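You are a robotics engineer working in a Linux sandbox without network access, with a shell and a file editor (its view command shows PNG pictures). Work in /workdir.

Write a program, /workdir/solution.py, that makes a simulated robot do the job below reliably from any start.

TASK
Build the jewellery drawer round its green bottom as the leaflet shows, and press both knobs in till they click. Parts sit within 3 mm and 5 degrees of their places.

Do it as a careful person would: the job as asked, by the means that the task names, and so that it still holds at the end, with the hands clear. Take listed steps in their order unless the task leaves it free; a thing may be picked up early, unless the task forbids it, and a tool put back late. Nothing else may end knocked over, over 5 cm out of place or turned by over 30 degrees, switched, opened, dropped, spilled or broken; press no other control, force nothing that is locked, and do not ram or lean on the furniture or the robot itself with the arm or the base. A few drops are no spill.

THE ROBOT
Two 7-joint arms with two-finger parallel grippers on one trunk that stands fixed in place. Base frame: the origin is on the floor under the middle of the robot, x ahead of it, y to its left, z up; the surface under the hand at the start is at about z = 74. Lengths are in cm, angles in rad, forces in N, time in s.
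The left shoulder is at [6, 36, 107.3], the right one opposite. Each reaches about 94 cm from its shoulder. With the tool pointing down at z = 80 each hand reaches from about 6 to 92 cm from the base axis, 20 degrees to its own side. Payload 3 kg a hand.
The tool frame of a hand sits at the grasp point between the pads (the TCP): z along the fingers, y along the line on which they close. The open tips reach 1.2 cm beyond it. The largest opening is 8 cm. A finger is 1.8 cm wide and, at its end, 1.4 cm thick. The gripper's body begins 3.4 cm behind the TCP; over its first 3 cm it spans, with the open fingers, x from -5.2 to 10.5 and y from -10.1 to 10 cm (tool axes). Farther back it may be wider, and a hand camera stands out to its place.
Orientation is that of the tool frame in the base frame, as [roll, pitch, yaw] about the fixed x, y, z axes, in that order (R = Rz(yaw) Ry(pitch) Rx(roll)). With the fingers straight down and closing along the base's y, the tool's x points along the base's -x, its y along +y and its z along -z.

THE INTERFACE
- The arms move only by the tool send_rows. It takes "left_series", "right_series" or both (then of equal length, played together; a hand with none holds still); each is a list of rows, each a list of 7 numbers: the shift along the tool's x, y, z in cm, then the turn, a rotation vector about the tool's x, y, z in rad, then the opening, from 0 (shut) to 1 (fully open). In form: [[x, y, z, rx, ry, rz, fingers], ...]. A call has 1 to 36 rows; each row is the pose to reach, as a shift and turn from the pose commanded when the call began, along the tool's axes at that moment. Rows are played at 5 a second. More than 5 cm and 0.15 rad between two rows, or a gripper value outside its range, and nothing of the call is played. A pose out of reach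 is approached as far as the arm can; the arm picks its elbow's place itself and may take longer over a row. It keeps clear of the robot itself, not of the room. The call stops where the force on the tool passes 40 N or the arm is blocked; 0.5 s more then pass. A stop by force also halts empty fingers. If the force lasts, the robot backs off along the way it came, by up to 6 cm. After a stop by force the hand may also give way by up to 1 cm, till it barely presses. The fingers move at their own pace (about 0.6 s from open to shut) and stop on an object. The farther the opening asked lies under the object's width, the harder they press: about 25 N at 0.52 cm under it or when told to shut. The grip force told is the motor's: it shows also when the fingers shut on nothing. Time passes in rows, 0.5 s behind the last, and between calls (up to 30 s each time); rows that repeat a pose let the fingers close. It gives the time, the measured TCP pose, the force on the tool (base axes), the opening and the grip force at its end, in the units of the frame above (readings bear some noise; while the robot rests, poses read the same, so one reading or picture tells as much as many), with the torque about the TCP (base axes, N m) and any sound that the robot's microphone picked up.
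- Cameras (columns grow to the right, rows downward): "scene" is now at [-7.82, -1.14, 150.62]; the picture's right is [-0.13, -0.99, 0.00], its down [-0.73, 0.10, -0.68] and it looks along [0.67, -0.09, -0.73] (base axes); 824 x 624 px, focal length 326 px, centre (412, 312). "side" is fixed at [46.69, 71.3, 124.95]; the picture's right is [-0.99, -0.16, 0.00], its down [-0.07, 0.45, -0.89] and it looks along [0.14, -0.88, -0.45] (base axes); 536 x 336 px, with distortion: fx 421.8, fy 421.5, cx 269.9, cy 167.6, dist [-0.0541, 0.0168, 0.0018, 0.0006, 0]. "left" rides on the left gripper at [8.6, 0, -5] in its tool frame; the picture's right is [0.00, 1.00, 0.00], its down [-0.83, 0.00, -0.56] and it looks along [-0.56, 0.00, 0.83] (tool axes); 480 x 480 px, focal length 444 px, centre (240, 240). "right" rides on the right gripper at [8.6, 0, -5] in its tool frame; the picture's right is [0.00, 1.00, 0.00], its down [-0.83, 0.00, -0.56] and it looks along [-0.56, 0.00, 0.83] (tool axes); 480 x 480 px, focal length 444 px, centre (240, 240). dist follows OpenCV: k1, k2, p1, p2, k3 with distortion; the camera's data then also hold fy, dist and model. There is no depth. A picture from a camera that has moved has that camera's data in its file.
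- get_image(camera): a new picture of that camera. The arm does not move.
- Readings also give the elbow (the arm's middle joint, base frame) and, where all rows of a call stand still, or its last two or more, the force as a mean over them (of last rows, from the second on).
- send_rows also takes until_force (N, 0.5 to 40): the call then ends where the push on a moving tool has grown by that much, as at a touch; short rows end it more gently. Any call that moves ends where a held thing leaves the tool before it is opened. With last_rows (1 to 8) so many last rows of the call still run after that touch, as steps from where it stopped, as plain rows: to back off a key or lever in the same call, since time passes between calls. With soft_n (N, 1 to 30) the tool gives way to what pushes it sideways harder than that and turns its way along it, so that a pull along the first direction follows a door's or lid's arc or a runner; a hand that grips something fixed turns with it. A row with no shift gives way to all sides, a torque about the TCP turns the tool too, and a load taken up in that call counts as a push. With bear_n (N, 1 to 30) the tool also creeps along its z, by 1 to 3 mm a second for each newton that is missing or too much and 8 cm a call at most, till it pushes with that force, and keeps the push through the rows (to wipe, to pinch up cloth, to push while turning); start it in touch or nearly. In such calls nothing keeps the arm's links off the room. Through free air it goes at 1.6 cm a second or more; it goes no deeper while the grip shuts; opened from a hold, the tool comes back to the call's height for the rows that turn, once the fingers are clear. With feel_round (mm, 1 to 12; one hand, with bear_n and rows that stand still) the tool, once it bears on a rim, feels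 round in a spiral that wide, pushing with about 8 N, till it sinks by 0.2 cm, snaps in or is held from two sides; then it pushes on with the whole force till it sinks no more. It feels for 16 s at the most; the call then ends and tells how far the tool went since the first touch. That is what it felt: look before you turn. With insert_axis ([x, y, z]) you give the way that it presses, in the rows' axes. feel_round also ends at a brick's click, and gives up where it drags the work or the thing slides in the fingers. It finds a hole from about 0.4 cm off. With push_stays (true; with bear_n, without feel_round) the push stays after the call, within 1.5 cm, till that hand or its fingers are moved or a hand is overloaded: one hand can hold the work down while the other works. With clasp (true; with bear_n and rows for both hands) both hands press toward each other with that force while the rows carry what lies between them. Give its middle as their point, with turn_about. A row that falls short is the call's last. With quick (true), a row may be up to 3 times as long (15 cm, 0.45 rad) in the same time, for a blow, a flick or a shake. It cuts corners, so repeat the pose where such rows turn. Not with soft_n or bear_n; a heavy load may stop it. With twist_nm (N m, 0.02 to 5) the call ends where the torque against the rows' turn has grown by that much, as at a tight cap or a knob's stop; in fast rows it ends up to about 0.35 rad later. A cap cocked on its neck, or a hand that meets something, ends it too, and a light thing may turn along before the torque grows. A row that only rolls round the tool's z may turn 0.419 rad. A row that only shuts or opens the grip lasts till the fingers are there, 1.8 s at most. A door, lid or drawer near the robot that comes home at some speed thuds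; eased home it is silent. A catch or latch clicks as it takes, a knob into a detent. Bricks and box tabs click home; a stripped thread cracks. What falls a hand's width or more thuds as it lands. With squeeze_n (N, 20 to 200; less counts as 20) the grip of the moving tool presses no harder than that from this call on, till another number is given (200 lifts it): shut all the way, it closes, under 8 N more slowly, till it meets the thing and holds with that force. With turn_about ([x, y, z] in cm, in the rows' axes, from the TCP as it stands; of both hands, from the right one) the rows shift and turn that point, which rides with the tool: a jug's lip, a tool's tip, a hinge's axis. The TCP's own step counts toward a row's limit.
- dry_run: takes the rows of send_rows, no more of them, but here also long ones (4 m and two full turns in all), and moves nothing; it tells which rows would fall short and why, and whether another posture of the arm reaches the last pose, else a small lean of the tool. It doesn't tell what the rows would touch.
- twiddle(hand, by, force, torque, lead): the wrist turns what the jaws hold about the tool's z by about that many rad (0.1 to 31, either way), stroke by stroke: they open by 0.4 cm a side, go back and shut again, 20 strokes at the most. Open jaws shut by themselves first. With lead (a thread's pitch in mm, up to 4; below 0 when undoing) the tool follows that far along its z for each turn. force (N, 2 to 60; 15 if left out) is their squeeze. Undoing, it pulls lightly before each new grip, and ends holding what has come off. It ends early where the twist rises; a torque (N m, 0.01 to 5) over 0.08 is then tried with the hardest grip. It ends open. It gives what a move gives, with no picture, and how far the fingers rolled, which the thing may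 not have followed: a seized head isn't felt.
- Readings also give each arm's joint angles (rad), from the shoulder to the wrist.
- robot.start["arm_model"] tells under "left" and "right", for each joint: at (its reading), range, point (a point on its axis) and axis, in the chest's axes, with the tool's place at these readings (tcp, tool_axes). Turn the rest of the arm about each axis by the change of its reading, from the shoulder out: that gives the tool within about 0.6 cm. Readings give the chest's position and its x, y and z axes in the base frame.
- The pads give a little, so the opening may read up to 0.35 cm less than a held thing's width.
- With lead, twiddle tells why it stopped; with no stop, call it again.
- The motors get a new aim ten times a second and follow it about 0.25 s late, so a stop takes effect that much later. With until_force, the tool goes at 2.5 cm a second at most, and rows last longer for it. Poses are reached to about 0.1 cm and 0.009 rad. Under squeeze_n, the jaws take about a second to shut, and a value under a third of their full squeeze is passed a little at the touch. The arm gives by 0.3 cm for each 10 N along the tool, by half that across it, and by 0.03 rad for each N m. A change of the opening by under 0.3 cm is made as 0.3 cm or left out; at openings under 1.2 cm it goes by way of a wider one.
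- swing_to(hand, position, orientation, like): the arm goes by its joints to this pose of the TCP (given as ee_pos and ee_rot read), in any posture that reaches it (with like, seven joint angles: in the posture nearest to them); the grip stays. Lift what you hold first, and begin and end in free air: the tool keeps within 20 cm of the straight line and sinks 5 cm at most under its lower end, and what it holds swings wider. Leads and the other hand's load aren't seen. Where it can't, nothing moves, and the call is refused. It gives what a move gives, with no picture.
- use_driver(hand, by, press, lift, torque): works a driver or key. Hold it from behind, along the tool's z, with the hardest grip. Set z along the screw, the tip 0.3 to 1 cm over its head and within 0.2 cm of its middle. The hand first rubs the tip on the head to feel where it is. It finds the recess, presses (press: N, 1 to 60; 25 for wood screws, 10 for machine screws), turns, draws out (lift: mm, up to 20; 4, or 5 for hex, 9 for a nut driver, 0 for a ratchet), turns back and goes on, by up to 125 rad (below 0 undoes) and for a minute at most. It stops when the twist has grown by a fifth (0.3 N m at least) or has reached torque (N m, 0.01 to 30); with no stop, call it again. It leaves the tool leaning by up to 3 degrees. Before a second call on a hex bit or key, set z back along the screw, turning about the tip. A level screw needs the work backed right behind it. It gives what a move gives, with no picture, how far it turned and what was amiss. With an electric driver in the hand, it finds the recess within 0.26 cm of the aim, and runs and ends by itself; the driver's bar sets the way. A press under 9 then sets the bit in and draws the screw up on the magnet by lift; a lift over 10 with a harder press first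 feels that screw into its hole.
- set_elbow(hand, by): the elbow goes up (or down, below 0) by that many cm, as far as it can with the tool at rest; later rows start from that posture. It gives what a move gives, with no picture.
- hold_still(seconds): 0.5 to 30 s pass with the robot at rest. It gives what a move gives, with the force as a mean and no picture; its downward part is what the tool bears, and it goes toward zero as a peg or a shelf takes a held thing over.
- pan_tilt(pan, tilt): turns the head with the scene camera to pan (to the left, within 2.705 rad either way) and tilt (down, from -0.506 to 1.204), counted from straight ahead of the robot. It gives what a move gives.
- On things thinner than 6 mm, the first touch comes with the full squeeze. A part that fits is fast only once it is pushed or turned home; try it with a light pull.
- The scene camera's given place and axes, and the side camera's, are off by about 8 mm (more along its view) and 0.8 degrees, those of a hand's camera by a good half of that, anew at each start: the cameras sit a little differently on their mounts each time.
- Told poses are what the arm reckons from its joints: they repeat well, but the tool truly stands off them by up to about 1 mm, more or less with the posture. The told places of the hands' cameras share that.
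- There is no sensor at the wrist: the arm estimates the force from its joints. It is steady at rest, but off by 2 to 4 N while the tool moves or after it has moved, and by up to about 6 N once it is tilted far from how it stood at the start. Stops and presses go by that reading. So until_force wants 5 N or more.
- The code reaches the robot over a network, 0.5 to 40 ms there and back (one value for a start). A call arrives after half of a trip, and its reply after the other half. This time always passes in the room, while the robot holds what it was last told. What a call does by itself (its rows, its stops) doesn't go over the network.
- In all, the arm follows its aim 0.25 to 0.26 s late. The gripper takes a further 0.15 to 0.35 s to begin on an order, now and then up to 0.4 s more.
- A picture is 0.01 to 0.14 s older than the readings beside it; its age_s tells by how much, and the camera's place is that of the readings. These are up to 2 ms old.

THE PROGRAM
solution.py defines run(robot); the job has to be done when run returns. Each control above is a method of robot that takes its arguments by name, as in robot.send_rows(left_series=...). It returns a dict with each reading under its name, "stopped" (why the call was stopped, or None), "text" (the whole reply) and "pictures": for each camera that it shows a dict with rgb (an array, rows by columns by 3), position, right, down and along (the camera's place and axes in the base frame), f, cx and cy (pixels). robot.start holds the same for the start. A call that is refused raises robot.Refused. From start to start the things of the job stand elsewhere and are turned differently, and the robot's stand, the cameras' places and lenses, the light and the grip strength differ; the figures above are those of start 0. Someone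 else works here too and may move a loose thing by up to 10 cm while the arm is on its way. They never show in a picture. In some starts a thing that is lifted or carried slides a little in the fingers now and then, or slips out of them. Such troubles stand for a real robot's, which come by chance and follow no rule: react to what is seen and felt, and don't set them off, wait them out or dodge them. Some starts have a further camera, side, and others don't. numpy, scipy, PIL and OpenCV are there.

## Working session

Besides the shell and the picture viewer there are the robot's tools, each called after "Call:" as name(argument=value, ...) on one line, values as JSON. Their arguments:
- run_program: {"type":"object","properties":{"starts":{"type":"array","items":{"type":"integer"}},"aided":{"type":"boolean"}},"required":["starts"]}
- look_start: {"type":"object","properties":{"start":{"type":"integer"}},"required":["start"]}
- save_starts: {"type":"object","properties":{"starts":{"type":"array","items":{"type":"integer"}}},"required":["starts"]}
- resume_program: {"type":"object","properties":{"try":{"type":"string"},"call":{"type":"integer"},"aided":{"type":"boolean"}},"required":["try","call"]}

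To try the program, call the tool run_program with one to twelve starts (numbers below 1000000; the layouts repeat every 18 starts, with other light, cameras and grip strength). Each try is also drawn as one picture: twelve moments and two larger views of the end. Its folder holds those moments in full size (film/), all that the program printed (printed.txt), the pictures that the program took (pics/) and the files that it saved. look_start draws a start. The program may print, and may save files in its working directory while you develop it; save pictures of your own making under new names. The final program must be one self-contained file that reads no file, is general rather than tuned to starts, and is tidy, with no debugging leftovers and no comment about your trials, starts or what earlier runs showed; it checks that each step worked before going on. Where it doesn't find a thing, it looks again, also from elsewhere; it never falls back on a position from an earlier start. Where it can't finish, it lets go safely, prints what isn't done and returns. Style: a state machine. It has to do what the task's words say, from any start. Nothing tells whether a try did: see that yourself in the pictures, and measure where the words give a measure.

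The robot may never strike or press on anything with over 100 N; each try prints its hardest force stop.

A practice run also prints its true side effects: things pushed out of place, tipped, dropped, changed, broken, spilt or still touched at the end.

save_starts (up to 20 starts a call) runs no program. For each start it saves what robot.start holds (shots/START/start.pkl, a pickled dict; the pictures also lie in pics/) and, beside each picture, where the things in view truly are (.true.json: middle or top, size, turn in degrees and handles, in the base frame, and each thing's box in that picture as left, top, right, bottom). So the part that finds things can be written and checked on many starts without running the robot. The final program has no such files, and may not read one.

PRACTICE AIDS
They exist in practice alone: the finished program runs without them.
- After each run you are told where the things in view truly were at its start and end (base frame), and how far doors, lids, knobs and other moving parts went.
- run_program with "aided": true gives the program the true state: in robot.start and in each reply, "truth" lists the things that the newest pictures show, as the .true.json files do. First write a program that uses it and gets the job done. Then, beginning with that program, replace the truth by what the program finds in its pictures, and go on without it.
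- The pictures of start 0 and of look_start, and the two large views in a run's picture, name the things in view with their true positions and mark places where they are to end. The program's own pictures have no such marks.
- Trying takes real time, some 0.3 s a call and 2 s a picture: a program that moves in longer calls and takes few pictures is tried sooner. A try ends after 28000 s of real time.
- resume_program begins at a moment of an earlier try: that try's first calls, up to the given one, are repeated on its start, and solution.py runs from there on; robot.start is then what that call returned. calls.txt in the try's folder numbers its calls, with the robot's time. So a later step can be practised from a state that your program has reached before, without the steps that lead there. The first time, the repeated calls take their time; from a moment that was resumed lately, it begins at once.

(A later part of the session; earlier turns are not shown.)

```bash
cd /workdir && sed -n 1,400p dev/p5_job.py
```

```text
# ---------------------------------------------------------------------------------------- the job

class State(enum.Enum):
    """The states of the job; each names the method of Job that carries it out."""
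    SURVEY = "survey"
    REVIEW = "review"
    SEARCH = "search"
    PLAN = "plan"
    SLIDE_BOTTOM = "slide_bottom"
    DRAW_OUT = "draw_out"
    PICK = "pick"
    HOLD_OUT = "hold_out"
    SET_DOWN = "set_down"
    APPROACH = "approach"
    ALIGN = "align"
    LOWER = "lower"
    SNAP_IN = "snap_in"
    BACK_OUT = "back_out"
    LET_GO = "let_go"
    PRESS_HOME = "press_home"
    CHECK = "check"
    PUT_BACK = "put_back"
    RELEASE = "release"
    FINISH = "finish"
    DONE = "done"


class Job:
    """The state machine. Each state returns the next one, or raises Trouble and leaves that to recover."""

    ROUNDS, TROUBLES = 24, 10  # what one step of the leaflet may take at the most
    NUDGES = ((0, 0), (0, 0), (0.08, 0), (-0.08, 0), (0, 0.08), (0, -0.08))

    def __init__(self, robot):
        self.arms = [Arm(robot, "left"), Arm(robot, "right")]
        self.fixed, self.loose, self.built = [], [], {}
        self.missing, self.stuck, self.pending = [], [], []
        self.mat = self.site = self.move = self.doubtful = None
        self.approved, self.clicked, self.proud = set(), set(), {}
        self.rounds, self.troubles, self.overviews = collections.Counter(), collections.Counter(), 0

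    def run(self, state=State.SURVEY):
        while state is not State.DONE:
            try:
                state = getattr(self, state.value)()
            except Exception as trouble:
                state = self.recover(state, trouble)
        undone = [step.name for step in STEPS if not self.done(step)]
        print("Not done: " + ", ".join(undone) if undone else "The drawer is built and both knobs have clicked.")

    @property
    def arm(self):
        """The working arm."""
        return self.arms[0]

    @property
    def holder(self):
        """The arm that holds something, if one does."""
        return next((arm for arm in self.arms if arm.load), None)

    @property
    def scene(self):
        things = [*self.fixed, *self.loose, *self.built.values()]
        hands = [arm.hand() for arm in self.arms[1:] if arm.load]
        return [thing for thing in things if thing not in self.missing] + hands

    @property
    def step(self):
        """The first step of the leaflet whose part is not in the drawer."""
        return next((step for step in STEPS if step.name not in self.built), None)

    @property
    def task(self):
        return self.step.name if self.step else "last check"

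    @property
    def bottom(self):
        return self.built["bottom"]

    @property
    def stand(self):
        return next(thing for thing in self.fixed if thing.kind == "stand")

    @property
    def unracked(self):
        """The loose things that do not stand in a rack."""
        racks = [thing for thing in self.fixed if thing.kind == "rack"]
        return [thing for thing in self.loose if room(thing.corners, racks) > -0.2 or not thing.upright]

    def done(self, step):
        return step.name in self.approved and (step.kind != "knob" or step.name in self.clicked)

    def others(self, thing):
        return [other for other in self.scene if other is not thing]

    # -- getting about

    def use(self, arm):
        """Makes an arm the working one, with the other out of the way unless it holds something out."""
        if arm is not self.arm:
            if not self.arm.load:
                self.travel(self.arm.rest)
            self.arms.reverse()
        return arm

    def partner(self, arm):
        return self.arms[arm is self.arm]

    def travel(self, goal, opening=8.0):
        """Takes the working hand up, across and down to a pose; empty fingers are set once they are clear."""
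        arm = self.arm
        opening = arm.opening if arm.load else opening
        route = plan_route(arm, goal, arm.gap if arm.load else opening, self.others(arm.load and arm.load.thing))
        if apart(arm.aim, route[0])[0] > 0.1:
            arm.go(route[0], stride=1.5, dwell=0)
        arm.opening = opening
        low = apart(route[-2], goal)[0] > 0.1
        arm.go(*route[1:-1], stride=3.0 if arm.load else 4.0, dwell=0 if low else 2)
        if low:
            arm.go(goal, stride=1.2, dwell=2)

    def untwist(self):
        """Sets an arm right whose elbow has wandered far to one side."""
        for arm in list(self.arms):
            if abs(arm.joints[2]) > 1.0 and not arm.load:
                self.travel(self.use(arm).rest)
                arm.untwist()

    def views_of(self, target, distance, count):
        """Pictures of a point from some sides, by the working arm if it gets there; none if it is out of reach."""
        self.untwist()
        options = []
        for arm in self.arms:
            if not options or len(options[0][1]) < count:
                poses = vantages(arm, self.partner(arm), target, distance, self.scene)
                options.append((arm, list(itertools.islice(poses, count))))
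        arm, poses = max(options, key=lambda option: len(option[1]))
        views = []
        for pose in poses:
            self.use(arm)
            self.travel(pose)
            views.append(arm.look())
        return views

    def close_views(self, thing, count):
        return self.views_of(thing.middle, 20 + 0.55 * thing.shape.size.max(), count)

    def overview(self):
        """Pictures of the whole table by both hands, from above all that stands on it; each time from other places."""
        dx, dy, twist = ((0, 0, 0), (-3, 4, 0.3), (-2, -3, -0.3))[self.overviews % 3]
        self.overviews += 1
        views = []
        for arm in self.arms:
            arm.move(shift(z=max(105 - arm.pose[2, 3], 0)) @ arm.aim)
            arm.opening = 5.0
            arm.go(arm.rest)
        for arm in self.arms:
            for x, y, distance, yaw, slant in (
                    (45, 33, 39.5, 0, 0), (62, 33, 39.5, 0, 0.1), (82, 33, 42, 0, 0.42), (80, 10, 42.5, 0, 0.46),
                    (62, 10, 40, 0, 0.15), (45, 10, 39.5, 0, 0), (56, 8, 41, -1.3, 0.2), (64, 5, 44, -2.4, 0.5),
                    (72, 15, 44, -0.6, 0.55), (66, 28, 42, 1.0, 0.3)):
                target = (x + dx, (y + dy) * arm.side, TABLE)
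                arm.move(arm.aiming(target, distance, (yaw + twist * (not yaw)) * arm.side, slant), dwell=2)
                views.append(arm.look())
            arm.go(arm.rest)
        return views

    # -- states: finding things

    def survey(self):
        """Calibrates the hand cameras and finds the whole kit."""
        views = self.overview()
        for arm in self.arms:
            own = [view for view in views if view.arm is arm]
            arm.mount = mean_pose([inverse(view.tool) @ view.told for view in own])
            calibrate(arm, own)
        self.take_stock(Finder(views))
        return State.PLAN

    def take_stock(self, finder):
        found, racks = [], []
        for kinds, count, stance in KIT:
            left = list(kinds)
            for _ in range(count):
                thing, merit = finder.find(left, stance, found + racks)
                if merit < 0.2 / self.overviews:
                    raise Trouble(f"a {left[0]} is not in sight")
                found.append(thing)
                if len(left) > 1:
                    left.remove(thing.kind)
            for members, height in RACKS:
                if kinds[0] == members[-1]:
                    racks.append(rack_under([thing for thing in found if thing.kind in members], height))
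        for thing in found:
            thing.home = thing.pose
        self.mat = finder.area
        self.fixed = racks + [thing for thing in found if thing.kind in ("leaflet", "stand")]
        self.loose = [thing for thing in found if thing.kind in HOLDS]
        self.built = {"bottom": next(thing for thing in found if thing.kind == "bottom")}
        self.bottom.pose = self.bottom.pose @ spin(Z, np.pi * (self.bottom.pose[0, 1] < 0))

    def review(self):
        """Looks over the whole table for things that are no longer where they were."""
        views = self.overview()
        for thing in self.loose:
            if thing not in self.missing and refit(replace(thing), views, self.others(thing), 0.1).support < 0.35:
                self.missing.append(thing)
        return State.PLAN

    def search(self):
        """Looks for a missing thing round its last place and then all over the table, and goes close to make sure."""
        thing, scene = self.missing[0], self.scene
        last = settled(thing.shape, thing.pose, scene)
        area = region([*self.mat.corners[:, :2], *(thing.middle[:2] + ring(11))])
        for wide in (False, True):
            views = self.overview() if wide else self.views_of([*thing.middle[:2], TABLE], 36, 3)
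            places = []
            for pose in Finder(views, area, scene).sightings(thing.kind) + [last]:
                place = carry(pose, thing.shape.middle)
                near = any(norm((place - arm.shoulder)[:2]) < 92 for arm in self.arms)
                if near and len(places) < 3 and all(norm(place - earlier) > 5 for earlier in places):
                    places.append(place)
                    finder = Finder(self.close_views(replace(thing, pose=pose), 3), area, scene)
                    poses, berths = ([pose for pose in group if norm(carry(pose, thing.shape.middle) - place) < 5]
                                     for group in ([last] + finder.sightings(thing.kind), self.berths(thing)))
                    match, support = finder.match(thing.kind, poses[:10], berths)
                    if support > 0.5 - 0.02 * self.troubles[self.task]:
                        return self.found_again(thing, match)
        raise Trouble(f"the {thing.kind} is not in sight")

    def berths(self, thing):
        """The places that are made for a thing: in its rack, in the stand and in the drawer."""
        poses = [thing.home]
        if thing.kind == "knob":
            poses += [self.stand.pose @ hole for hole in HOLES]
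        if self.step and self.step.kind == thing.kind:
            poses.append(guided_pose(self.step, self.built))
        return poses

    def found_again(self, thing, match):
        """Takes note of where a thing is; one that has come to rest in its seat counts as built in."""
        print(f"found the {thing.kind} at {match.middle.round(1)}")
        self.missing.remove(thing)
        if norm(match.middle - thing.middle) > 1:
            thing.failures.clear()
            self.stuck.clear()
        if thing is not self.bottom:
            thing.pose, thing.steady = match.pose, match.steady
            step = self.step
            if (step and step.kind == thing.kind and thing.upright and misfit(step, thing, self.built) < 0.9
                    and abs(thing.pose[2, 3] - TABLE - step.place[2]) < 0.3):
                self.build_in(step, thing)
                return State.CHECK
            return State.PLAN
        ahead = thing.pose[:3, 1] if len(self.built) > 1 else X
        motion = match.pose @ spin(Z, np.pi * (match.pose[:3, 1] @ ahead < 0)) @ inverse(thing.pose)
        for part in self.built.values():
            part.pose = motion @ part.pose
        self.site = None
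        self.approved.clear()
        self.pending = [State.CHECK, State.REVIEW]
        return State.PLAN

    def build_in(self, step, thing):
        self.loose.remove(thing)
        self.built[step.name] = thing
        thing.pose, thing.steady = shift(z=TABLE + step.place[2] - thing.pose[2, 3]) @ level(thing.pose), True

    def track(self, thing, views, reach):
        """Measures a resting thing anew, and makes sure that it is there; in doubt it has hardly moved."""
        fits = {way: refit(replace(thing), views, self.others(thing), way) for way in {0.08, reach}}
        fit = fits[max(fits, key=lambda way: fits[way].support + 0.3 * fits[way].weakest + 0.02 * (way < reach))]
        lenience = 0.85 ** len(thing.failures)
        if fit.support < 0.42 * lenience or (thing.steady and fit.weakest < 0.25 * lenience):
            raise Lost(thing, "is not where it was")
        thing.pose = fit.things[0].pose

    # -- states: deciding what comes next

    def plan(self):
        """Chooses between searching, clearing the site, sliding the bottom and the leaflet's next step."""
        step = self.step
        self.rounds[self.task] += 1
        if self.rounds[self.task] > self.ROUNDS or self.troubles[self.task] > self.TROUBLES:
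            return State.FINISH
        if self.holder:
            self.use(self.partner(self.holder))
            if not self.begin(self.moves_from_hand(step)):
                raise Trouble("the other hand cannot take the part over")
            return State.PICK
        self.untwist()
        if self.missing:
            return State.SEARCH
        if self.pending:
            return self.pending.pop()
        if step is None:
            return State.FINISH
        free = self.unracked
        if len(self.built) == 1 and "bottom" not in self.approved:
            return self.clear_site(free)
        self.site = self.bottom.pose
        obstacles = in_the_way(free, self.site, self.site)
        if len(self.built) == 1:
            obstacles += [thing for thing in free if hemmed_in(thing, self.site, self.fixed, self.arms)]
        things = sorted((thing for thing in self.loose if thing.kind == step.kind), key=lambda thing: (
            len(thing.failures) // 3, thing not in obstacles, not thing.upright, norm(thing.middle - self.site[:3, 3])))
        moves = itertools.chain(
            *[self.moves_aside(thing, self.arms) for thing in obstacles if thing not in things],
            *[self.moves_onward(thing, step, self.arms) for thing in things],
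            *[self.moves_to_hand(thing) for thing in things],
            *[self.moves_aside(thing, self.arms, error) for error in (0.7, 0.1) for thing in things])
        return State.PICK if self.begin(moves) else State.DRAW_OUT

    def clear_site(self, free):
        """Chooses the site and takes away what is in the way; if that cannot be done, it chooses another."""
        if self.site is None:
            movable = [thing for thing in free if thing not in self.stuck]
            self.site = plan_site(self.bottom, movable, self.fixed + self.stuck, self.arms)
        obstacles = in_the_way(free, self.bottom.pose, self.site)
        if not obstacles:
            return State.SLIDE_BOTTOM
        if self.begin(itertools.chain(*[self.moves_aside(thing, self.arms) for thing in obstacles])):
            return State.PICK
        self.site, self.stuck = None, self.stuck + obstacles
        raise Trouble("the site cannot be cleared")

    def begin(self, moves):
        """Takes the first of the moves that its arm can make; tells whether there is one."""
        for move in itertools.islice(untried_first(moves), 60):
            pick, place = move.grip.on(move.thing), move.seat.locate() @ move.grip.tool
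            goals = [pick @ shift(z=-9), pick, shift(z=move.seat.entry + 5) @ place, shift(z=move.seat.release) @ place]
            if move.arm.reaches(self.partner(move.arm), *goals):
                self.move = move
                return True
        return False

    def moves_onward(self, thing, step, arms):
        """Moves that take an upright part into the drawer, or a lying knob into the stand."""
        scene = self.others(thing)
        if thing.upright:
            count = LIKE_TURNED.get(step.kind, 1)
            seats = [Seat(lambda turn=turn: guided_pose(step, self.built) @ spin(Z, turn), list(self.built.values()),
                          step.entry, step.release, step)
                     for turn in np.arange(count) * 2 * np.pi / count]
            yield from plan_moves(thing, upright_grips(step.kind, step.hold), seats, arms, scene)
        elif thing.kind == "knob" and abs(thing.pose[2, 2]) < 0.3:
            thing.pose = thing.pose @ spin(Z, np.arctan2(-thing.pose[2, 1], -thing.pose[2, 0]))
            for leans, askew in (((0.85, 0.75), 0.1), ((-0.5,), 0.12), ((0.65, -0.4), 0.22)):
                moves = plan_moves(thing, knob_grips(leans), self.stand_seats(askew), arms, scene)
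                yield from itertools.islice(moves, 8)

    def stand_seats(self, lean):
        """The free holes of the stand, for a knob that comes leaning toward the upright hand."""
        stand, askew = self.stand, shift(z=0.45) @ spin(Y, lean) @ shift(z=-0.45)
        return [Seat(lambda pose=hole @ spin(Z, turn) @ askew: stand.pose @ pose, [stand], 0.7, 0.28,
                     rests=inverse(askew))
                for hole in HOLES if room(carry(stand.pose @ hole, [[0, 0, 1.4]]), self.loose) > 1
                for turn in np.arange(12) * np.pi / 6]

    def moves_to_hand(self, thing):
        """Moves that take a lying board by its edges and hold it out upright for the other hand."""
        if thing.shape.size.max() < 10 or abs(thing.pose[2, 2]) > 0.7:
            return
        scene, length = self.others(thing), thing.shape.size.argmax()
        grips = [grip for grip in square_grips(thing) if abs(grip.tool[2, 1]) > 0.99
                 and abs(grip.tool[length, 3] - HOLDS[thing.kind][0][0][length]) > 5.9]
        for grip in usable(thing, with_skews(thing, grips), self.arms, scene):
            for arm in self.arms:
                tools = [shift(x, y * arm.side, 92) @ spin(X, arm.side * np.pi / 2) @ spin(Z, roll)
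                         for x, y, roll in itertools.product((58, 50, 66), (0, 12, -12), (0, np.pi))]
                seats = [Seat(lambda pose=tool @ inverse(grip.tool): pose, offer=True,
                              cost=-0.1 * min(norm(tool[:2, 3] - self.site[:2, 3]), 20))
                         for tool in tools if (tool @ inverse(grip.tool))[2, 2] > 0]
                yield from itertools.islice(plan_moves(thing, [grip], seats, [arm], scene), 3)

    def moves_from_hand(self, step):
        """Moves by which the free hand takes over the board that the other holds out."""
        thing = self.holder.load.thing
        if step and thing.kind == step.kind:
            yield from self.moves_onward(thing, step, [self.arm])
        yield from self.moves_aside(thing, [self.arm], grips=list(upright_grips(thing.kind, 0)))

    def moves_aside(self, thing, arms, error=None, grips=None):
        """Moves that lay a thing on a free spot, more upright if that can be.

        With an error, the spot has to suit the next step even if the thing comes to lie that far off it.
        """
        scene = self.others(thing)
        sites = [Thing("site", pose, BUILDING_SITE) for pose in (self.site, self.bottom.pose) if pose is not None]
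        options = stances(thing.kind)
        present = max(options, key=lambda stance: stance[2, :3] @ thing.pose[2, :3])
        for stance in [stance for stance in options if stance[2, 2] > present[2, 2] + 0.3] + [present]:
            places = free_places(thing, stance, self.mat, scene + sites, arms)
            landed = [replace(grip, landing=landing(thing.shape, grip, stance))
                      for grip in grips or square_grips(thing)]
            landed = [grip for grip in landed if grip.landing is not None]
            if not grips:
                landed = [grip for grip in with_skews(thing, landed)
```

```bash
cd /workdir && sed -n 400,790p dev/p5_job.py
```

```text
                landed = [grip for grip in with_skews(thing, landed)
                          if grip.square or grip.width < 3 or stance is present]
            for grip in usable(thing, landed, arms, scene):
                seats = [Seat(lambda pose=place @ grip.landing: pose, rests=inverse(grip.landing) @ stance, cost=cost)
                         for cost, place in places]
                moves = itertools.islice(plan_moves(thing, [grip], seats, arms, scene), 60)
                yield from itertools.islice((move for move in moves if not error or stance is not options[0]
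                                             or self.leads_on(thing, move.seat.locate() @ move.seat.rests, error)), 5)

    def leads_on(self, thing, pose, error):
        """Whether the next step could go on if a thing lay at a pose, give or take an error."""
        before, middle = thing.pose, carry(pose, thing.shape.middle)
        for x, y, turn in ((1, 0, 0.1), (-1, 0, -0.1), (0, 1, -0.1), (0, -1, 0.1)):
            thing.pose = nudged(pose, error * np.r_[x, y, 0, turn * Z], middle)
            move = next(self.moves_onward(thing, self.step, self.arms), None)
            if move is None:
                break
        thing.pose = before
        return move is not None

    # -- states: moving things

    def slide_bottom(self):
        """Draws the bottom to the site under the fingertips, stroke by stroke."""
        bottom = self.bottom
        for stroke in range(16):
            self.track(bottom, self.views_of(bottom.middle, 30, 1), 0.7 if stroke else 0.3)
            if off_site(bottom.pose, self.site) < 0.7:
                self.site = bottom.pose
                self.approved.add("bottom")
                return State.CHECK
            scene = self.others(bottom)
            touches = ((plan_touch([point], 3.0, way, yaw_of(bottom.pose), self.arms, scene), way, pose)
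                       for point, way, pose in plan_strokes(bottom, self.site, scene))
            touch, way, pose = next((option for option in touches if option[0]), (None, None, None))
            if not touch:
                break
            self.drag(bottom, touch, 3.0, way, wrap(yaw_of(pose) - yaw_of(bottom.pose)))
            bottom.pose = pose
        self.site = None
        raise Trouble("the bottom does not get to its site")

    def draw_out(self):
        """Draws the next part, which the fingers cannot get round, into the open."""
        for thing in self.unracked:
            if thing.kind == self.step.kind and thing.corners[:, 2].min() < TABLE + 0.4:
                for touch, way in plan_drags(thing, self.mat, self.arms, self.others(thing)):
                    self.drag(thing, touch, 0.0, way)
                    thing.pose = pose_of(way) @ thing.pose
                    self.track(thing, self.close_views(thing, 2), 0.5)
                    return State.PLAN
        raise Trouble(f"the hands find no way to move the {self.step.kind}")

    def drag(self, thing, touch, opening, way, turn=0.0):
        """Presses the fingertips on a thing and takes it along."""
        arm, tool = touch
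        self.use(arm)
        self.travel(shift(z=1.2) @ tool, opening)
        if not arm.feel(shift(z=-0.6) @ tool, force=6):
            raise Lost(thing, "is not under the fingers")
        arm.move(shift(z=-0.35) @ arm.aim, stride=0.1)
        arm.move(nudged(arm.aim, np.r_[way, turn * Z], arm.aim[:3, 3]), stride=0.4)
        arm.go(shift(z=1.5) @ arm.aim, stride=0.4)

    def pick(self):
        """Goes in on a thing by the hand's camera and grips it."""
        thing, grip, seat = self.move.thing, self.move.grip, self.move.seat
        arm, planned = self.use(self.move.arm), thing.middle
        self.travel(grip.on(thing) @ shift(z=-9))
        first = arm.look()
        self.track(thing, [first], 0.25)
        if norm(thing.middle - planned) > 0.5:
            return State.PLAN
        arm.opening = grip.opening
        arm.go(grip.on(thing) @ shift(z=-3.2), stride=1.2, dwell=3)
        self.track(thing, [first, arm.look()], 0.08)
        tool = grip.on(thing)
        arm.settle(tool @ shift(z=-2.2), np.zeros((1, 3)), 0.09)
        if arm.feel(tool, force=8, stride=0.3):
            short = arm.pose[2, 3] - tool[2, 3]
            if short > 0.3:
                arm.go(arm.aim @ shift(z=-3), stride=1)
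                raise Lost(thing, "is not free for the fingers")
            arm.move(shift(z=max(short, 0) + 0.08) @ tool, dwell=2)
        arm.grip(0, squeeze_n=25 if thing.shape.colour == "red" else 60)
        if not -0.4 < arm.gap - grip.width < 0.25:
            gap = arm.gap
            arm.grip(grip.opening)
            raise Lost(thing, f"is not in the fingers, which have shut to {gap:.1f} cm")
        giver, origin = self.arms[1], thing.pose
        if giver.load:
            origin = None
            giver.grip(8)
            giver.go(giver.aim @ shift(z=-8), giver.rest)
        arm.load = Load(thing, grip, origin, arm.look(), self.scene)
        arm.go(shift(z=1.2) @ arm.aim, stride=0.3, dwell=0)
        return State.HOLD_OUT if seat.offer else State.APPROACH if seat.anchors else State.SET_DOWN

    def hold_out(self):
        """Holds a board upright in the air."""
        arm, load = self.arm, self.arm.load
        self.travel(self.move.seat.locate() @ inverse(load.pose))
        if load.watch(arm.look(), self.scene):
            self.travel(self.move.seat.locate() @ inverse(load.pose))
        load.thing.pose, load.thing.steady = arm.pose @ load.pose, False
        return State.PLAN

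    def set_down(self):
        """Lowers the held thing onto a free spot till it touches; a board that has swung is pressed level."""
        arm, load, seat = self.arm, self.arm.load, self.move.seat
        load.watch(arm.look(), self.scene)
        tool, corners = seat.locate() @ inverse(load.first), load.thing.shape.corners
        sag = carry(tool @ load.first, corners)[:, 2].min() - carry(tool @ load.pose, corners)[:, 2].min()
        self.travel(shift(z=seat.entry + max(sag, 0)) @ tool)
        if arm.feel(shift(z=-0.4) @ tool, force=6) and load.size > 10 and arm.pose[2, 3] > tool[2, 3] + 0.2:
            arm.feel(shift(z=-0.3) @ tool, force=14)
        if arm.pose[2, 3] > tool[2, 3] + 0.9:
            raise Trouble(f"something is in the way of the {load.thing.kind}")
        return State.LET_GO

    # -- states: fitting a part

    def seat_tool(self, height):
        """The tool's pose with the held thing at a height over its seat, on its way in."""
        step, load, place = self.move.seat.step, self.arm.load, self.move.seat.locate()
        nudge = np.array(self.NUDGES[self.move.attempt])
        aside = nudge + read_off(step.dodge, height) if step else 1.8 * nudge
        ahead, down = read_off(step.dip, height) if step else (0, 0)
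        far = unit((place @ self.move.grip.tool)[:3, 0] * [-1, -1, 0])
        offset = height * Z + self.bottom.pose[:3, :2] @ aside + ahead * far
        return nudged(place, np.r_[offset, 2 * down / load.size * np.cross(Z, far)], place[:3, 3]) @ inverse(load.pose)

    def height(self):
        """How far the held thing is over its seat."""
        return (self.arm.pose @ self.arm.load.pose - self.move.seat.locate())[2, 3]

    def sight_in(self):
        """Measures the held thing, and the seat's anchors in a new picture and the first."""
        load, anchors = self.arm.load, self.move.seat.anchors
        views = self.move.views = self.move.views[:1] + [self.arm.look()]
        load.watch(views[-1], self.scene)
        for view in views:
            view.load = Thing(load.thing.kind, view.tool @ load.pose)
        fit = Fit(anchors, views, resting(0.12, 0.004, 0.07), self.others(load.thing)).ground()
        if fit.support < 0.3:
            fit.undo()
            if fit.count > 40:
                raise Trouble(f"the place for the {load.thing.kind} is not where it was")

    def approach(self):
        """Carries the part over its seat and looks at both."""
        self.travel(self.seat_tool(self.move.seat.entry + 5))
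        self.move.views = []
        self.sight_in()
        return State.ALIGN

    def align(self):
        """Looks again from close by and brings the part exactly over its seat."""
        arm, seat = self.arm, self.move.seat
        arm.go(self.seat_tool(seat.entry + 0.9), stride=0.8, dwell=2)
        self.sight_in()
        if hand_room(self.seat_tool(seat.release), arm.gap, self.others(self.move.thing)) < -0.5:
            raise Trouble(f"the {self.move.thing.kind} sits too far askew in the fingers")
        arm.settle(self.seat_tool(seat.entry + 0.4), carry(arm.load.pose, self.move.thing.shape.bounds.corners))
        return State.LOWER

    def lower(self):
        """Lowers the part by feel, watching that it does not swing in the fingers."""
        arm, move, seat = self.arm, self.move, self.move.seat
        arm.clicks, last, swung = 0, seat.release or -0.4, False
        heights = np.linspace(seat.entry + 0.4, last, 2 + int((seat.entry - last) / 0.9))
        for upper, height in zip(heights, heights[1:]):
            arm.trim()
            touched = arm.feel(*map(self.seat_tool, np.linspace(upper, height, 2 + int((upper - height) / 0.18))[1:]))
            if arm.load.size > 10 or (seat.step and (touched or height == last)):
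                swung = arm.load.watch(arm.look(), self.scene, drops=()) and self.askew() > 0.2
            if touched or swung:
                break
        if swung:
            return State.BACK_OUT
        if not seat.step:
            return State.LET_GO if self.height() < seat.release + 0.22 else State.BACK_OUT
        if move.thing.kind == "knob":
            return State.SNAP_IN if self.height() < 0.36 + 0.04 * move.attempt else State.BACK_OUT
        if not seat.release:
            self.push_down(seat.step)
        return State.LET_GO if self.height() < seat.release + 0.45 else State.BACK_OUT

    def askew(self):
        """How far the held thing's ends or edges lie off their places, apart from its height."""
        corners = carry(self.arm.load.pose, self.move.thing.shape.bounds.corners)
        return norm(carry(self.arm.pose, corners) - carry(self.seat_tool(self.height()), corners)).max()

    def push_down(self, step):
        """Seats a board that stands a little high: off the bottom's rim if it may rest on that, else by a push."""
        arm, outward = self.arm, self.bottom.pose[:3, :2] @ step.outward
        if 0.1 < self.height() < 1.7:
            arm.feel(self.seat_tool(-0.9), force=14, stride=0.1)
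        if 0.3 < self.height() < 0.8 and outward.any():
            arm.move(pose_of(0.3 * outward) @ arm.aim, stride=0.1)
            arm.feel(pose_of(0.3 * outward) @ self.seat_tool(-0.6), force=10, stride=0.1)
            arm.feel(self.seat_tool(self.height()), force=8, stride=0.1)

    def snap_in(self):
        """Presses the held knob in till it clicks."""
        arm = self.arm
        for force in (20, 30):
            if not arm.clicks:
                arm.press(force)
        if arm.clicks:
            self.clicked.add(self.move.seat.step.name)
        return State.LET_GO if arm.clicks or self.height() < 0.3 else State.BACK_OUT

    def back_out(self):
        """Lifts a part that is caught on its way in, for another try."""
        arm, move = self.arm, self.move
        print(f"the {move.thing.kind} is caught {self.height():.2f} cm over its seat")
        arm.go(shift(z=move.seat.entry + 0.7 - self.height()) @ arm.aim, stride=0.4, dwell=0)
        if move.attempt + 1 == len(self.NUDGES):
            raise Trouble(f"the {move.thing.kind} does not go in")
        move.attempt += 1
        return State.ALIGN

    def let_go(self):
        """Opens the fingers and lifts the hand clear."""
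        arm, thing, seat = self.arm, self.move.thing, self.move.seat
        thing.pose, thing.steady = seat.locate() @ seat.rests, True
        if seat.step:
            self.build_in(seat.step, thing)
        arm.grip(arm.gap + (0.55 if seat.anchors else 1.0))
        arm.go(shift(z=max(2.5, TABLE + 6.6 - arm.aim[2, 3])) @ arm.aim, stride=0.6, dwell=0)
        if not seat.step:
            if not seat.anchors and thing not in self.missing:
                thing.stopovers.append(thing.middle[:2])
                self.track(thing, self.close_views(thing, 2), 0.3)
            return State.PLAN
        self.doubtful = seat.step
        return State.PRESS_HOME if thing.kind == "pull" or (thing.kind == "knob" and not arm.clicks) else State.CHECK

    def press_home(self):
        """Presses a part down with the shut fingertips, and feels how high it stands."""
        step = self.doubtful
        part, pose = self.built[step.name], guided_pose(step, self.built)
        size, force = part.shape.size, {"pull": 20, "knob": 30, "roll": 7, "pillow": 7}.get(step.kind, 14)
        along = np.eye(3)[size[:2].argmax()] * size[:2].max()
        self.proud[step.name] = 0.0
        for share in (-0.3, 0.3) if norm(along) > 6 else (0,):
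            top = share * along + part.shape.high[2] * Z
            points = carry(pose, [top + [u, v, 0] for u, v in ((0, 0), (0, 0.4), (0, -0.4), (0.4, 0), (-0.4, 0))])
            touch = plan_touch(points, 0.0, np.zeros(3), yaw_of(pose), self.arms, self.others(part))
            if touch:
                arm, tool = touch
                self.use(arm).grip(0, squeeze_n=20)
                self.travel(shift(z=max(step.entry, 2) + 0.6) @ tool, 0.0)
                arm.clicks = 0
                arm.feel(shift(z=-0.6) @ tool, force=6)
                if force > 7:
                    arm.press(force)
                self.proud[step.name] = max(self.proud[step.name], arm.pose[2, 3] - tool[2, 3])
                if arm.clicks:
                    self.clicked.add(step.name)
                arm.go(shift(z=2) @ arm.aim, stride=0.5, dwell=0)
        return State.CHECK

    # -- states: checking

    def check(self):
        """Looks at the drawer; presses down a part that stands high, and takes out one that is not in its place."""
        views = self.views_of(self.bottom.middle + 2 * Z, 27, 2)
        for reach in (0.2, 1.0):
            whole = Fit(list(self.built.values()), views, resting(reach, 0.06 * reach, 0.08), self.scene)
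            if whole.support > 0.35:
                break
            whole.undo()
        else:
            raise Lost(self.bottom, "is not where it was")
        if "end" not in self.built:
            Fit([self.bottom], views, resting(0.12, 0.008, 1e-4), self.scene)
        flaws = [(step, self.flaw(step, views)) for step in STEPS if step.name in self.built]
        whole.ground()
        for step, flaw in reversed(flaws):
            if not flaw:
                self.approved.add(step.name)
                continue
            print(f"the {step.name} {flaw}")
            self.approved.discard(step.name)
            if flaw == "stands high" and step.name not in self.proud:
                self.doubtful = step
                return State.PRESS_HOME
            if not any(mate[0] == step.name for later in STEPS if later.name in self.built for mate in later.mates):
                self.take_out(step)
        return State.PLAN

    def flaw(self, step, views):
        """Measures a built-in part, and tells what is wrong with it, if anything."""
        part, scene = self.built[step.name], self.others(self.built[step.name])
        size = part.shape.size.max()
        if step.kind.endswith("divider") and "front cover" in self.built:
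            return None
        if step.name in self.approved and "end" in self.built:
            glance = Fit([replace(part)], views, resting(0.04, 0.05 / size, 0.03), scene)
            if glance.support > 0.25 or glance.count < 60:
                return None
        seated = Fit([part], views, resting(0.12, 0.15 / size, 1e-4), scene)
        probe = replace(part, steady=False)
        free = refit(probe, views, scene, 0.25)
        rise = (probe.corners - part.corners)[:, 2].max()
        off = inverse(guided_pose(step, self.built)) @ drawer_frame(step.name, part, self.bottom.pose) @ PLACES[step.name]  # DEV
        LOG.write(f"  FLAW {step.name}: off {off[:3, 3].round(2)} turned {yaw_of(off):.3f} support {seated.support:.2f} free {free.support:.2f} rise {rise:.2f} proud {self.proud.get(step.name)}\n")  # DEV
        if step.name in self.clicked:
            return None
        if step.kind == "knob" and step.name not in self.proud:
            return "stands high"
        if free.support > seated.support + 0.12 and rise > 0.25 and self.proud.get(step.name, 1) > 0.3:
            return "stands high"
        if seated.support < 0.25:
            return "is not in its place"
        if misfit(step, part, self.built) > 1:
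            return "sits askew"
        return None

    def take_out(self, step):
        """Counts a part as loose again; it is looked for and then fitted anew."""
        part = self.built.pop(step.name)
        self.loose.append(part)
        self.missing.append(part)
        self.proud.pop(step.name, None)
        self.troubles[step.name] += 1

    # -- states: trouble and the end

    def recover(self, state, trouble):
        """Tells the state that follows a trouble."""
        print(f"{state.value}: {trouble}")
        self.troubles[self.task] += 1
        count = self.troubles[self.task]
        if isinstance(trouble, Lost) and trouble.thing not in self.missing:
            self.missing.append(trouble.thing)
        if state in (State.PICK, State.HOLD_OUT, State.APPROACH, State.ALIGN, State.LOWER, State.BACK_OUT):
            self.move.thing.failures.append((self.move.arm, self.move.grip))
        self.pending = [State.CHECK] + [State.REVIEW] * (count % 2 == 0) if self.built else []
        if state in (State.FINISH, State.RELEASE) and count > self.TROUBLES:
            return State.DONE
        if self.holder:
            return State.RELEASE if state is State.PUT_BACK or count > self.TROUBLES else State.PUT_BACK
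        if count > self.TROUBLES:
            return State.FINISH
        return State.PLAN if self.built else State.SURVEY

    def put_back(self):
        """Chooses where the held thing is set down after a trouble: where it came from, or on a free spot."""
        arm = self.use(self.holder)
        load, origin = arm.load, arm.load.origin
        arm.load.origin, load.thing.pose = None, arm.pose @ load.pose
        if origin is not None:
            self.move = Move(load.thing, arm, load.grip, Seat(lambda: origin))
        else:
            self.move = next(self.moves_aside(load.thing, [arm], grips=[replace(load.grip, skew=None)]), None)
        return State.SET_DOWN if self.move else State.RELEASE

    def release(self):
        """Lets the held thing straight down till it touches, and opens the fingers."""
        arm = self.use(self.holder)
        load = arm.load
        arm.feel(shift(z=TABLE - arm.aim[2, 3]) @ arm.aim, force=6, stride=0.4)
        load.thing.pose = arm.pose @ load.pose
        arm.grip(arm.gap + 1.5)
        arm.move(shift(z=7) @ arm.aim, stride=0.6)
        raise Lost(load.thing, "has been let go")

    def finish(self):
        """Takes both hands clear."""
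        if self.holder:
            return State.PUT_BACK
        for arm in self.arms:
            arm.move(shift(z=max(TABLE + 14 - arm.aim[2, 3], 0)) @ arm.aim, stride=1.5)
        for arm in list(self.arms):
            self.travel(self.use(arm).rest)
        return State.DONE


def run(robot):
    Job(robot).run()
```

```bash
cd /workdir && sed -n 1,260p dev/p4_plan.py; sed -n 1,40p dev/p1_shapes.py
```

```text
# ------------------------------------------------------------------------------------ the leaflet

@dataclass
class Step:
    """One part's place in the drawer: u runs along the face, v from front to back.

    mates name the parts that guide it, each with a point (u, v) and the ways in which it guides.
    entry is the height over its seat at which the part first meets another, release the height at
    which the fingers have to let go. dodge has rows of (height, u, v): shifts that keep it off the
    rims on the way in. dip has rows of (height, ahead, down) for a board that goes in with its far
    end first. outward is the way that takes it off the bottom's rim; hold picks one of its grips.
    """
    name: str
    kind: str
    place: tuple
    mates: list
    entry: float
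    release: float = 0.0
    dodge: list = ((0, 0, 0),)
    dip: list = ((0, 0, 0),)
    outward: tuple = (0, 0)
    hold: int = 0


def leaflet_steps():
    sides = (("left", -1), ("right", 1))

    def walls(u, v, left, right, front, back):
        return ([(name, u, v + d, "u") for name in (left, right) for d in (-2, 2)]
                + [(name, u + d, v, "v") for name in (front, back) for d in (-2, 2)])

    mates = [("bottom", u, -6, "uv") for u in (-9, 9)]
    steps = [Step("face", "face", (0, -6.7, 0), mates, 1.0, dodge=[(0.05, 0, 0), (0.6, 0, -0.25)], outward=(0, -1))]
    for (name, s), guide in zip(sides, ("face", "left side")):
        mates = [("face", 9.8 * s, -6.3, "uv"), (guide, 9.8 * s, 6.4, "u"), ("bottom", 9.8 * s, 6.4, "u")]
        steps.append(Step(f"{name} side", f"{name} side", (9.8 * s, 0.7, 0), mates, 5.0,
                          dodge=[(3.4, 0, 0), (4.6, 0, 0.12)], outward=(s, 0)))
    mates = [(f"{name} side", 9.6 * s, 6.4, "uv") for name, s in sides]
    steps.append(Step("end", "end", (0, 6.4, 0), mates, 5.0, outward=(0, 1)))
    dip = [(3.2, 0, 0), (3.8, 0.1, 0.4), (4.35, 0.1, 0.4), (4.5, -0.18, 0.4)]
    mates = [(f"{name} side", 9.5 * s, 0, "uv") for name, s in sides]
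    steps.append(Step("long divider", "long divider", (0, 0, 0.5), mates, 4.9, dip=dip))
    for name, s in sides:
        mates = [("face", 3.2 * s, -6, "uv"), ("end", 3.2 * s, 6, "uv"), ("long divider", 3.2 * s, 0, "u")]
        steps.append(Step(f"{name} divider", "short divider", (3.2 * s, 0, 0.5), mates, 4.9, dip=dip))
    for name, v, wall, release, off_wall, hold in (
            ("back roll", -1.25, "long divider", 1.35, (0.04, -0.2, -0.2), 0),
            ("middle roll", -3.1, "long divider", 1.55, (0.04, -0.1, -0.1), 0),
            ("front roll", -4.95, "face", 2.45, (0, 0, 0.2), 1)):
        dodge = list(zip((1.5, 2.1, 2.9, 4.1), (0, -0.1, -0.1, 0.2), np.take(off_wall, [0, 1, 1, 2])))
        mates = walls(-6.4, v, "left side", "left divider", wall, wall)
        steps.append(Step(name, "roll", (-6.4, v, 0.5), mates, 4.5, release, dodge, hold=hold))
    mates = walls(6.4, -3.1, "right divider", "right side", "face", "long divider")
    dodge = [(1.2, 0, 0), (1.9, 0.08, -0.08), (2.9, 0.08, -0.08), (4.1, -0.2, 0.2)]
    steps.append(Step("pillow", "pillow", (6.4, -3.1, 0.5), mates, 4.5, 0.9, dodge))
    for name, s, wall in (("front", -1, "face"), ("back", 1, "end")):
        mates = walls(0, 3.1 * s, "left divider", "right divider", wall, "long divider")
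        dodge = [(1.0, 0, 0), (2.2, 0, -0.2 * s)]
        steps.append(Step(f"{name} cover", "cover", (0, 3.1 * s, 2.4), mates, 2.6, 0.38, dodge))
    for name, s in (("front", -1), ("back", 1)):
        mates = [(f"{name} cover", u, 3.1 * s, "uv") for u in (-2, 2)]
        steps.append(Step(f"{name} knob", "knob", (0, 3.1 * s, 2.8), mates, 0.6))
    for name, s in sides:
        mates = [("face", 5.8 * s + d, -7.3, "uv") for d in (-2, 2)]
        steps.append(Step(f"{name} pull", "pull", (5.8 * s, -8.0, 0.8), mates, 4.2, 1.2, [(2.6, 0, 0), (3.8, 0, -0.1)]))
    return steps


STEPS = leaflet_steps()
PLACES = {"bottom": np.eye(4), **{step.name: shift(*step.place) for step in STEPS}}

KIT = [  # what looks alike, how many there are, how it rests
    (["leaflet"], 1, STANDING), (["bottom"], 1, STANDING), (["face"], 1, STANDING), (["end"], 1, RACKED),
    (["left side", "right side"], 2, RACKED), (["long divider"], 1, RACKED), (["short divider"], 2, RACKED),
    (["pillow"], 1, STANDING), (["roll"], 3, STANDING), (["cover"], 2, STANDING), (["stand"], 1, STANDING),
    (["pull"], 2, STANDING), (["knob"], 2, LYING)]
RACKS = [(["end"], 1.5), (["long divider"], 1.1), (["left side", "right side", "short divider"], 1.2)]
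DRAWER = Shape([box(10.3, (-6, 8), (0, 5)), box(11.3, (-7.5, -5.9), (0, 5)), box(6.6, (-9, -7), (0, 5))])
BUILDING_SITE = Shape([box(12.7, (-10.4, 9.4), (0, 5))])
DRAWER_POINTS = wire(DRAWER.solids, 0.7)


def rack_under(things, height):
    """The rack in which some things stand side by side."""
    frame = level(things[0].pose)
    frame[2, 3] = TABLE
    corners = carry(inverse(frame), np.vstack([thing.corners for thing in things]))
    (x0, y0, _), (x1, y1, _) = corners.min(0) - 0.9, corners.max(0) + 0.9
    return Thing("rack", frame, Shape([box((x0, x1), (y0, y1), (0, height))]))


def drawer_frame(name, thing, near):
    """The drawer's frame as one built-in part has it, of the like ones the nearest to a given frame."""
    count = LIKE_TURNED.get(thing.kind, 1)
    turn = yaw_of(near) - yaw_of(thing.pose)
    turn = turn if thing.kind == "knob" else np.rint(turn * count / (2 * np.pi)) * 2 * np.pi / count
    return level(thing.pose @ spin(Z, turn)) @ inverse(PLACES[name])


def guided_pose(step, built):
    """The pose at which a part best meets its mates as they now stand."""
    frame = built["bottom"].pose
    rows, offsets = list(0.01 * np.eye(3)), [0.0] * 3
    for name, u, v, ways in step.mates:
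        moved = carry(inverse(frame) @ drawer_frame(name, built[name], frame), [u, v, 0]) - [u, v, 0]
        for axis, row in enumerate(([1, 0, -v], [0, 1, u])):
            if "uv"[axis] in ways:
                rows.append(row)
                offsets.append(moved[axis])
    du, dv, turn = np.linalg.lstsq(np.array(rows), np.array(offsets), rcond=None)[0]
    return level(frame) @ shift(du, dv) @ spin(Z, turn) @ PLACES[step.name]


def misfit(step, part, built):
    """How far a part lies off its place, as a share of what will do; a roll is shoved home by the next."""
    frame = drawer_frame(step.name, part, built["bottom"].pose)
    off = inverse(guided_pose(step, built)) @ frame @ PLACES[step.name]
    return max(norm(off[:2, 3]) / (0.6 if step.kind == "roll" else 0.27),
               abs(yaw_of(off)) / min(0.08, 0.6 / part.shape.size.max()))


# ------------------------------------------------------------------------------------------ grips

LEANS = (0, -0.15, 0.15, -0.3, 0.3, -0.45, 0.45, 0.6)
ALONG_X, ALONG_Y = -np.pi / 2, 0.0
HOLDS = {  # where the fingertips go, the way they close, the width between them
    "face": [((0, 0, 3.2), ALONG_Y, 1.6)],
    "left side": [((0, -2.0, 3.2), ALONG_X, 1.0)],
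    "right side": [((0, -2.0, 3.2), ALONG_X, 1.0)],
    "end": [((0, 0, 3.2), ALONG_Y, 1.0)],
    "long divider": [((0, 0, 1.15), ALONG_Y, 0.6)],
    "short divider": [((0, 1.6, 1.15), ALONG_X, 0.6)],
    "roll": [((0, 0, 1.35), ALONG_Y, 1.8), ((0, 0, 2.2), ALONG_X, 5.7)],
    "pillow": [((0, 0, 2.3), ALONG_X, 2.6)],
    "cover": [((0, 0, 0.5), ALONG_X, 6.6)],
    "knob": [((0, 0, 0.95), ALONG_Y, 1.3)],
    "pull": [((0, 0, 3.15), ALONG_Y, 2.0)],
}
PAD = np.mgrid[-0.7:0.71:0.14, 0:1, -0.5:1.11:0.1].reshape(3, -1).T


@dataclass(eq=False)
class Grip:
    """The tool's pose in a thing's frame, and the landing at which the thing can be let go on the table.

    Fingers that come with a skew turn the thing as they shut; leeway is how much of that it will follow.
    """
    tool: np.ndarray
    width: float
    cost: float = 0.0
    leeway: float = 0.0
    skew: np.ndarray = None
    landing: np.ndarray = None
    opening: float = 8.0

    @property
    def square(self):
        return self.skew is None

    def on(self, thing):
        """The tool's pose as the fingers begin to shut."""
        return thing.pose @ (self.tool if self.square else self.tool @ self.skew)


def upright_grips(kind, hold):
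    """The grips with which a part goes into the drawer: from above, straight or leaning."""
    tips, across, width = HOLDS[kind][hold]
    count = LIKE_TURNED.get(kind, 1)
    turns = [(2 * np.pi * k / count, 0) for k in range(count)] + [(0, np.pi)] * (count == 1)
    for (turn, flip), lean in itertools.product(turns, LEANS):
        tool = (spin(Z, turn) @ pose_of(tips + 0.6 * abs(np.sin(lean)) * Z) @ spin(Z, across + flip)
                @ spin(Y, lean) @ DOWN @ shift(z=-1.2))
        tail_hidden = kind.endswith("side") and tool[1, 0] > 0
        yield Grip(tool, width, 4 * abs(lean) + 1.5 * tail_hidden)


def knob_grips(leans):
    """Grips across the head of a lying knob; a lean above zero lifts the camera's side."""
    for lean in leans:
        tool = spin(Z, 0.0 if lean >= 0 else np.pi) @ spin(Y, lean) @ DOWN
        tips = carry(tool, [(-0.9, 0, 1.15), (0.9, 0, 1.15)])
        tool = shift(-0.98 - tips[:, 0].min(), 0, TABLE + 0.13 - tips[:, 2].min()) @ tool
        yield Grip(inverse(LYING) @ tool, 1.3)


def pinch(shape, tool):
    """The grip that the pads get on a shape near a tool pose, or None if they would not hold it."""
    enter, leave = np.array([solid.span(carry(tool, PAD), tool[:3, 1]) for solid in shape.solids]).transpose(1, 0, 2)
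    near, far = np.where(leave > enter, enter, np.inf).min(0), np.where(leave > enter, leave, -np.inf).max(0)
    touching = np.sum((near < near.min() + 0.1) & (far > far.max() - 0.1))
    if touching < 8 or not 0.4 < far.max() - near.min() < 7:
        return None
    return Grip(tool @ shift(y=(far.max() + near.min()) / 2), far.max() - near.min(), 20 / touching)


def square_grips(thing):
    """Grips from above across a thing's axes, however it lies: deep or shallow, straight or leaning."""
    shape, up = thing.shape, thing.pose[2, :3]
    axes = [unit(np.cross(up, Z)), Z] if thing.kind == "knob" and abs(up[2]) < 0.9 else [X, Y, Z]
    for across in (sign * axis for axis in axes for sign in (1, -1) if abs(axis @ up) < 0.7):
        down = unit((up @ across) * across - up)
        frame = pose_of(shape.centroid)
        frame[:3, :3] = np.c_[np.cross(across, down), across, down]
        corners = carry(inverse(frame), shape.corners)
        half, top, foot = abs(corners[:, 0]).max(), corners[:, 2].min(), corners[:, 2].max()
        offsets = np.r_[0, half - 1, 1 - half] if half > 1.7 else [0]
        offsets = np.r_[offsets, [x for x in (-7, -4.6, -2.5, 2.5, 4.6, 7) if abs(x) < half - 1.5]]
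        deep = min(foot - 0.15, top + 2.0)
        depths = [deep, top + 0.8] if deep > top + 1.3 else [deep]
        for x, depth, lean in itertools.product(offsets, depths, (0, -0.25, 0.25, -0.5, 0.5, -0.7, 0.7, -0.82, 0.82)):
            grip = pinch(shape, frame @ shift(x, 0, depth - 0.6 * abs(np.sin(lean))) @ spin(Y, lean) @ shift(z=-1.2))
            if grip:
                yield replace(grip, cost=grip.cost + 3 * abs(lean) + 0.3 * abs(x) + (depth < deep),
                              leeway=np.arctan2(half - abs(x) - 0.4, grip.width / 2) * (shape.size.max() < 10))


def with_skews(thing, grips):
    """The grips, and such as meet the thing turned or tipped a little against them; wide ones tend to jam."""
    for grip in grips:
        tool = thing.pose @ grip.tool
        turns = [turn for turn in (-0.5, -0.25, 0.25, 0.5) if abs(turn) < grip.leeway]
        slope = np.arcsin(tool[2, 1])
        tips = {-0.2, -0.1, 0, 0.1, 0.2} if abs(slope) < 0.1 else {0, slope / 2, slope}
        for turn, tip in itertools.product([0] + turns, tips):
            step = np.r_[abs(tip) * (grip.width / 2 + 0.8) * Z, turn * Z + tip * unit(tool[:3, 0] * [1, 1, 0])]
            skew = inverse(tool) @ nudged(tool, step, carry(tool, [0, 0, 1.2])) if turn or tip else None
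            yield replace(grip, cost=grip.cost + (16 * abs(turn) + 25 * abs(tip)) * max(grip.width - 2, 1), skew=skew)


def free_opening(thing, grip, scene):
    """The best opening with which the hand gets to a grip and up again, or None."""
    tool = grip.on(thing)
    if hand_room(tool, grip.width + 0.3, scene) < -0.1:
        return None
    way = [tool, tool @ shift(z=-2), tool @ shift(z=-4.5), tool @ shift(z=-9), shift(z=2.5) @ tool]
    for margin in (0.7, 0.45, 0.27) if grip.square else (1.2, 0.7):
        opening = min(grip.width + 2 * margin, 8)
        if (all(hand_room(pose, opening, scene) >= 0 for pose in way)
                and hand_room(tool, opening - 0.3, [thing]) >= 0):
            return opening
    return None


# --------------------------------------------------------------------------------------- planning

@dataclass
class Seat:
    """Where a carried thing goes. If it has anchors, they are looked at again on the way there.

    rests is how the thing turns once it is let go; an offer is a place in the air, for the other hand.
    """
    locate: callable
    anchors: list = ()
    entry: float = 2.0
    release: float = 0.0
    step: Step = None
    rests: np.ndarray = field(default_factory=lambda: np.eye(4))
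    cost: float = 0.0
    offer: bool = False
# ----------------------------------------------------------------------------------------- shapes

COLOURS = {  # ranges of redness, blueness and brightness, of surfaces that face upward
    "mat": ((-0.06, 0.06), (-0.03, 0.04), (-0.8, 0.5)),
    "green": ((-0.2, 0.05), (-0.22, -0.11), (-0.8, 0.05)),
    "wood": ((0.2, 0.43), (-0.27, -0.08), (0.54, 1.2)),
    "tan": ((0.35, 0.44), (-0.3, -0.23), (0.25, 0.55)),
    "brown": ((0.48, 0.62), (-0.25, -0.12), (-0.35, 0.2)),
    "orange": ((0.56, 0.71), (-0.44, -0.3), (-0.05, 0.42)),
    "red": ((0.6, 1.3), (0.0, 0.18), (-0.7, 0.35)),
    "white": ((0.18, 0.36), (-0.1, 0.04), (0.0, 1.1)),
    "black": ((0.1, 0.5), (-0.18, 0.15), (-3.0, -0.75)),
}
TINTS = {  # the same, of surfaces in any light
    "green": ((-0.2, 0.1), (-0.25, -0.05), (-4, 2)),
    "wood": ((0.15, 0.52), (-0.33, -0.07), (-4, 2)),
    "tan": ((0.3, 0.52), (-0.36, -0.12), (-4, 2)),
    "brown": ((0.45, 0.7), (-0.34, -0.07), (-4, 0.6)),
    "orange": ((0.57, 0.8), (-0.52, -0.18), (-4, 2)),
    "red": ((0.4, 1.3), (-0.02, 0.2), (-4, 2)),
    "white": ((-1, 1), (-1, 1), (-4, 2)),
    "black": ((0.05, 0.5), (-0.25, 0.1), (-4, -0.4)),
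}


class Hull:
    """A convex solid."""

    def __init__(self, corners):
        self.corners = np.array(corners, float)
        planes = ConvexHull(self.corners).equations
        planes = planes[np.unique(planes.round(4) + 0.0, axis=0, return_index=True)[1]]
        self.normals, self.limits = planes[:, :3], -planes[:, 3]

    def distance(self, points):
        """How far points lie outside (roughly so off the edges); below zero they are inside."""
        return (points @ self.normals.T - self.limits).max(-1)

    def span(self, points, ways, grow=0.0):
        """Where the lines points + t * ways enter and leave the solid."""
```

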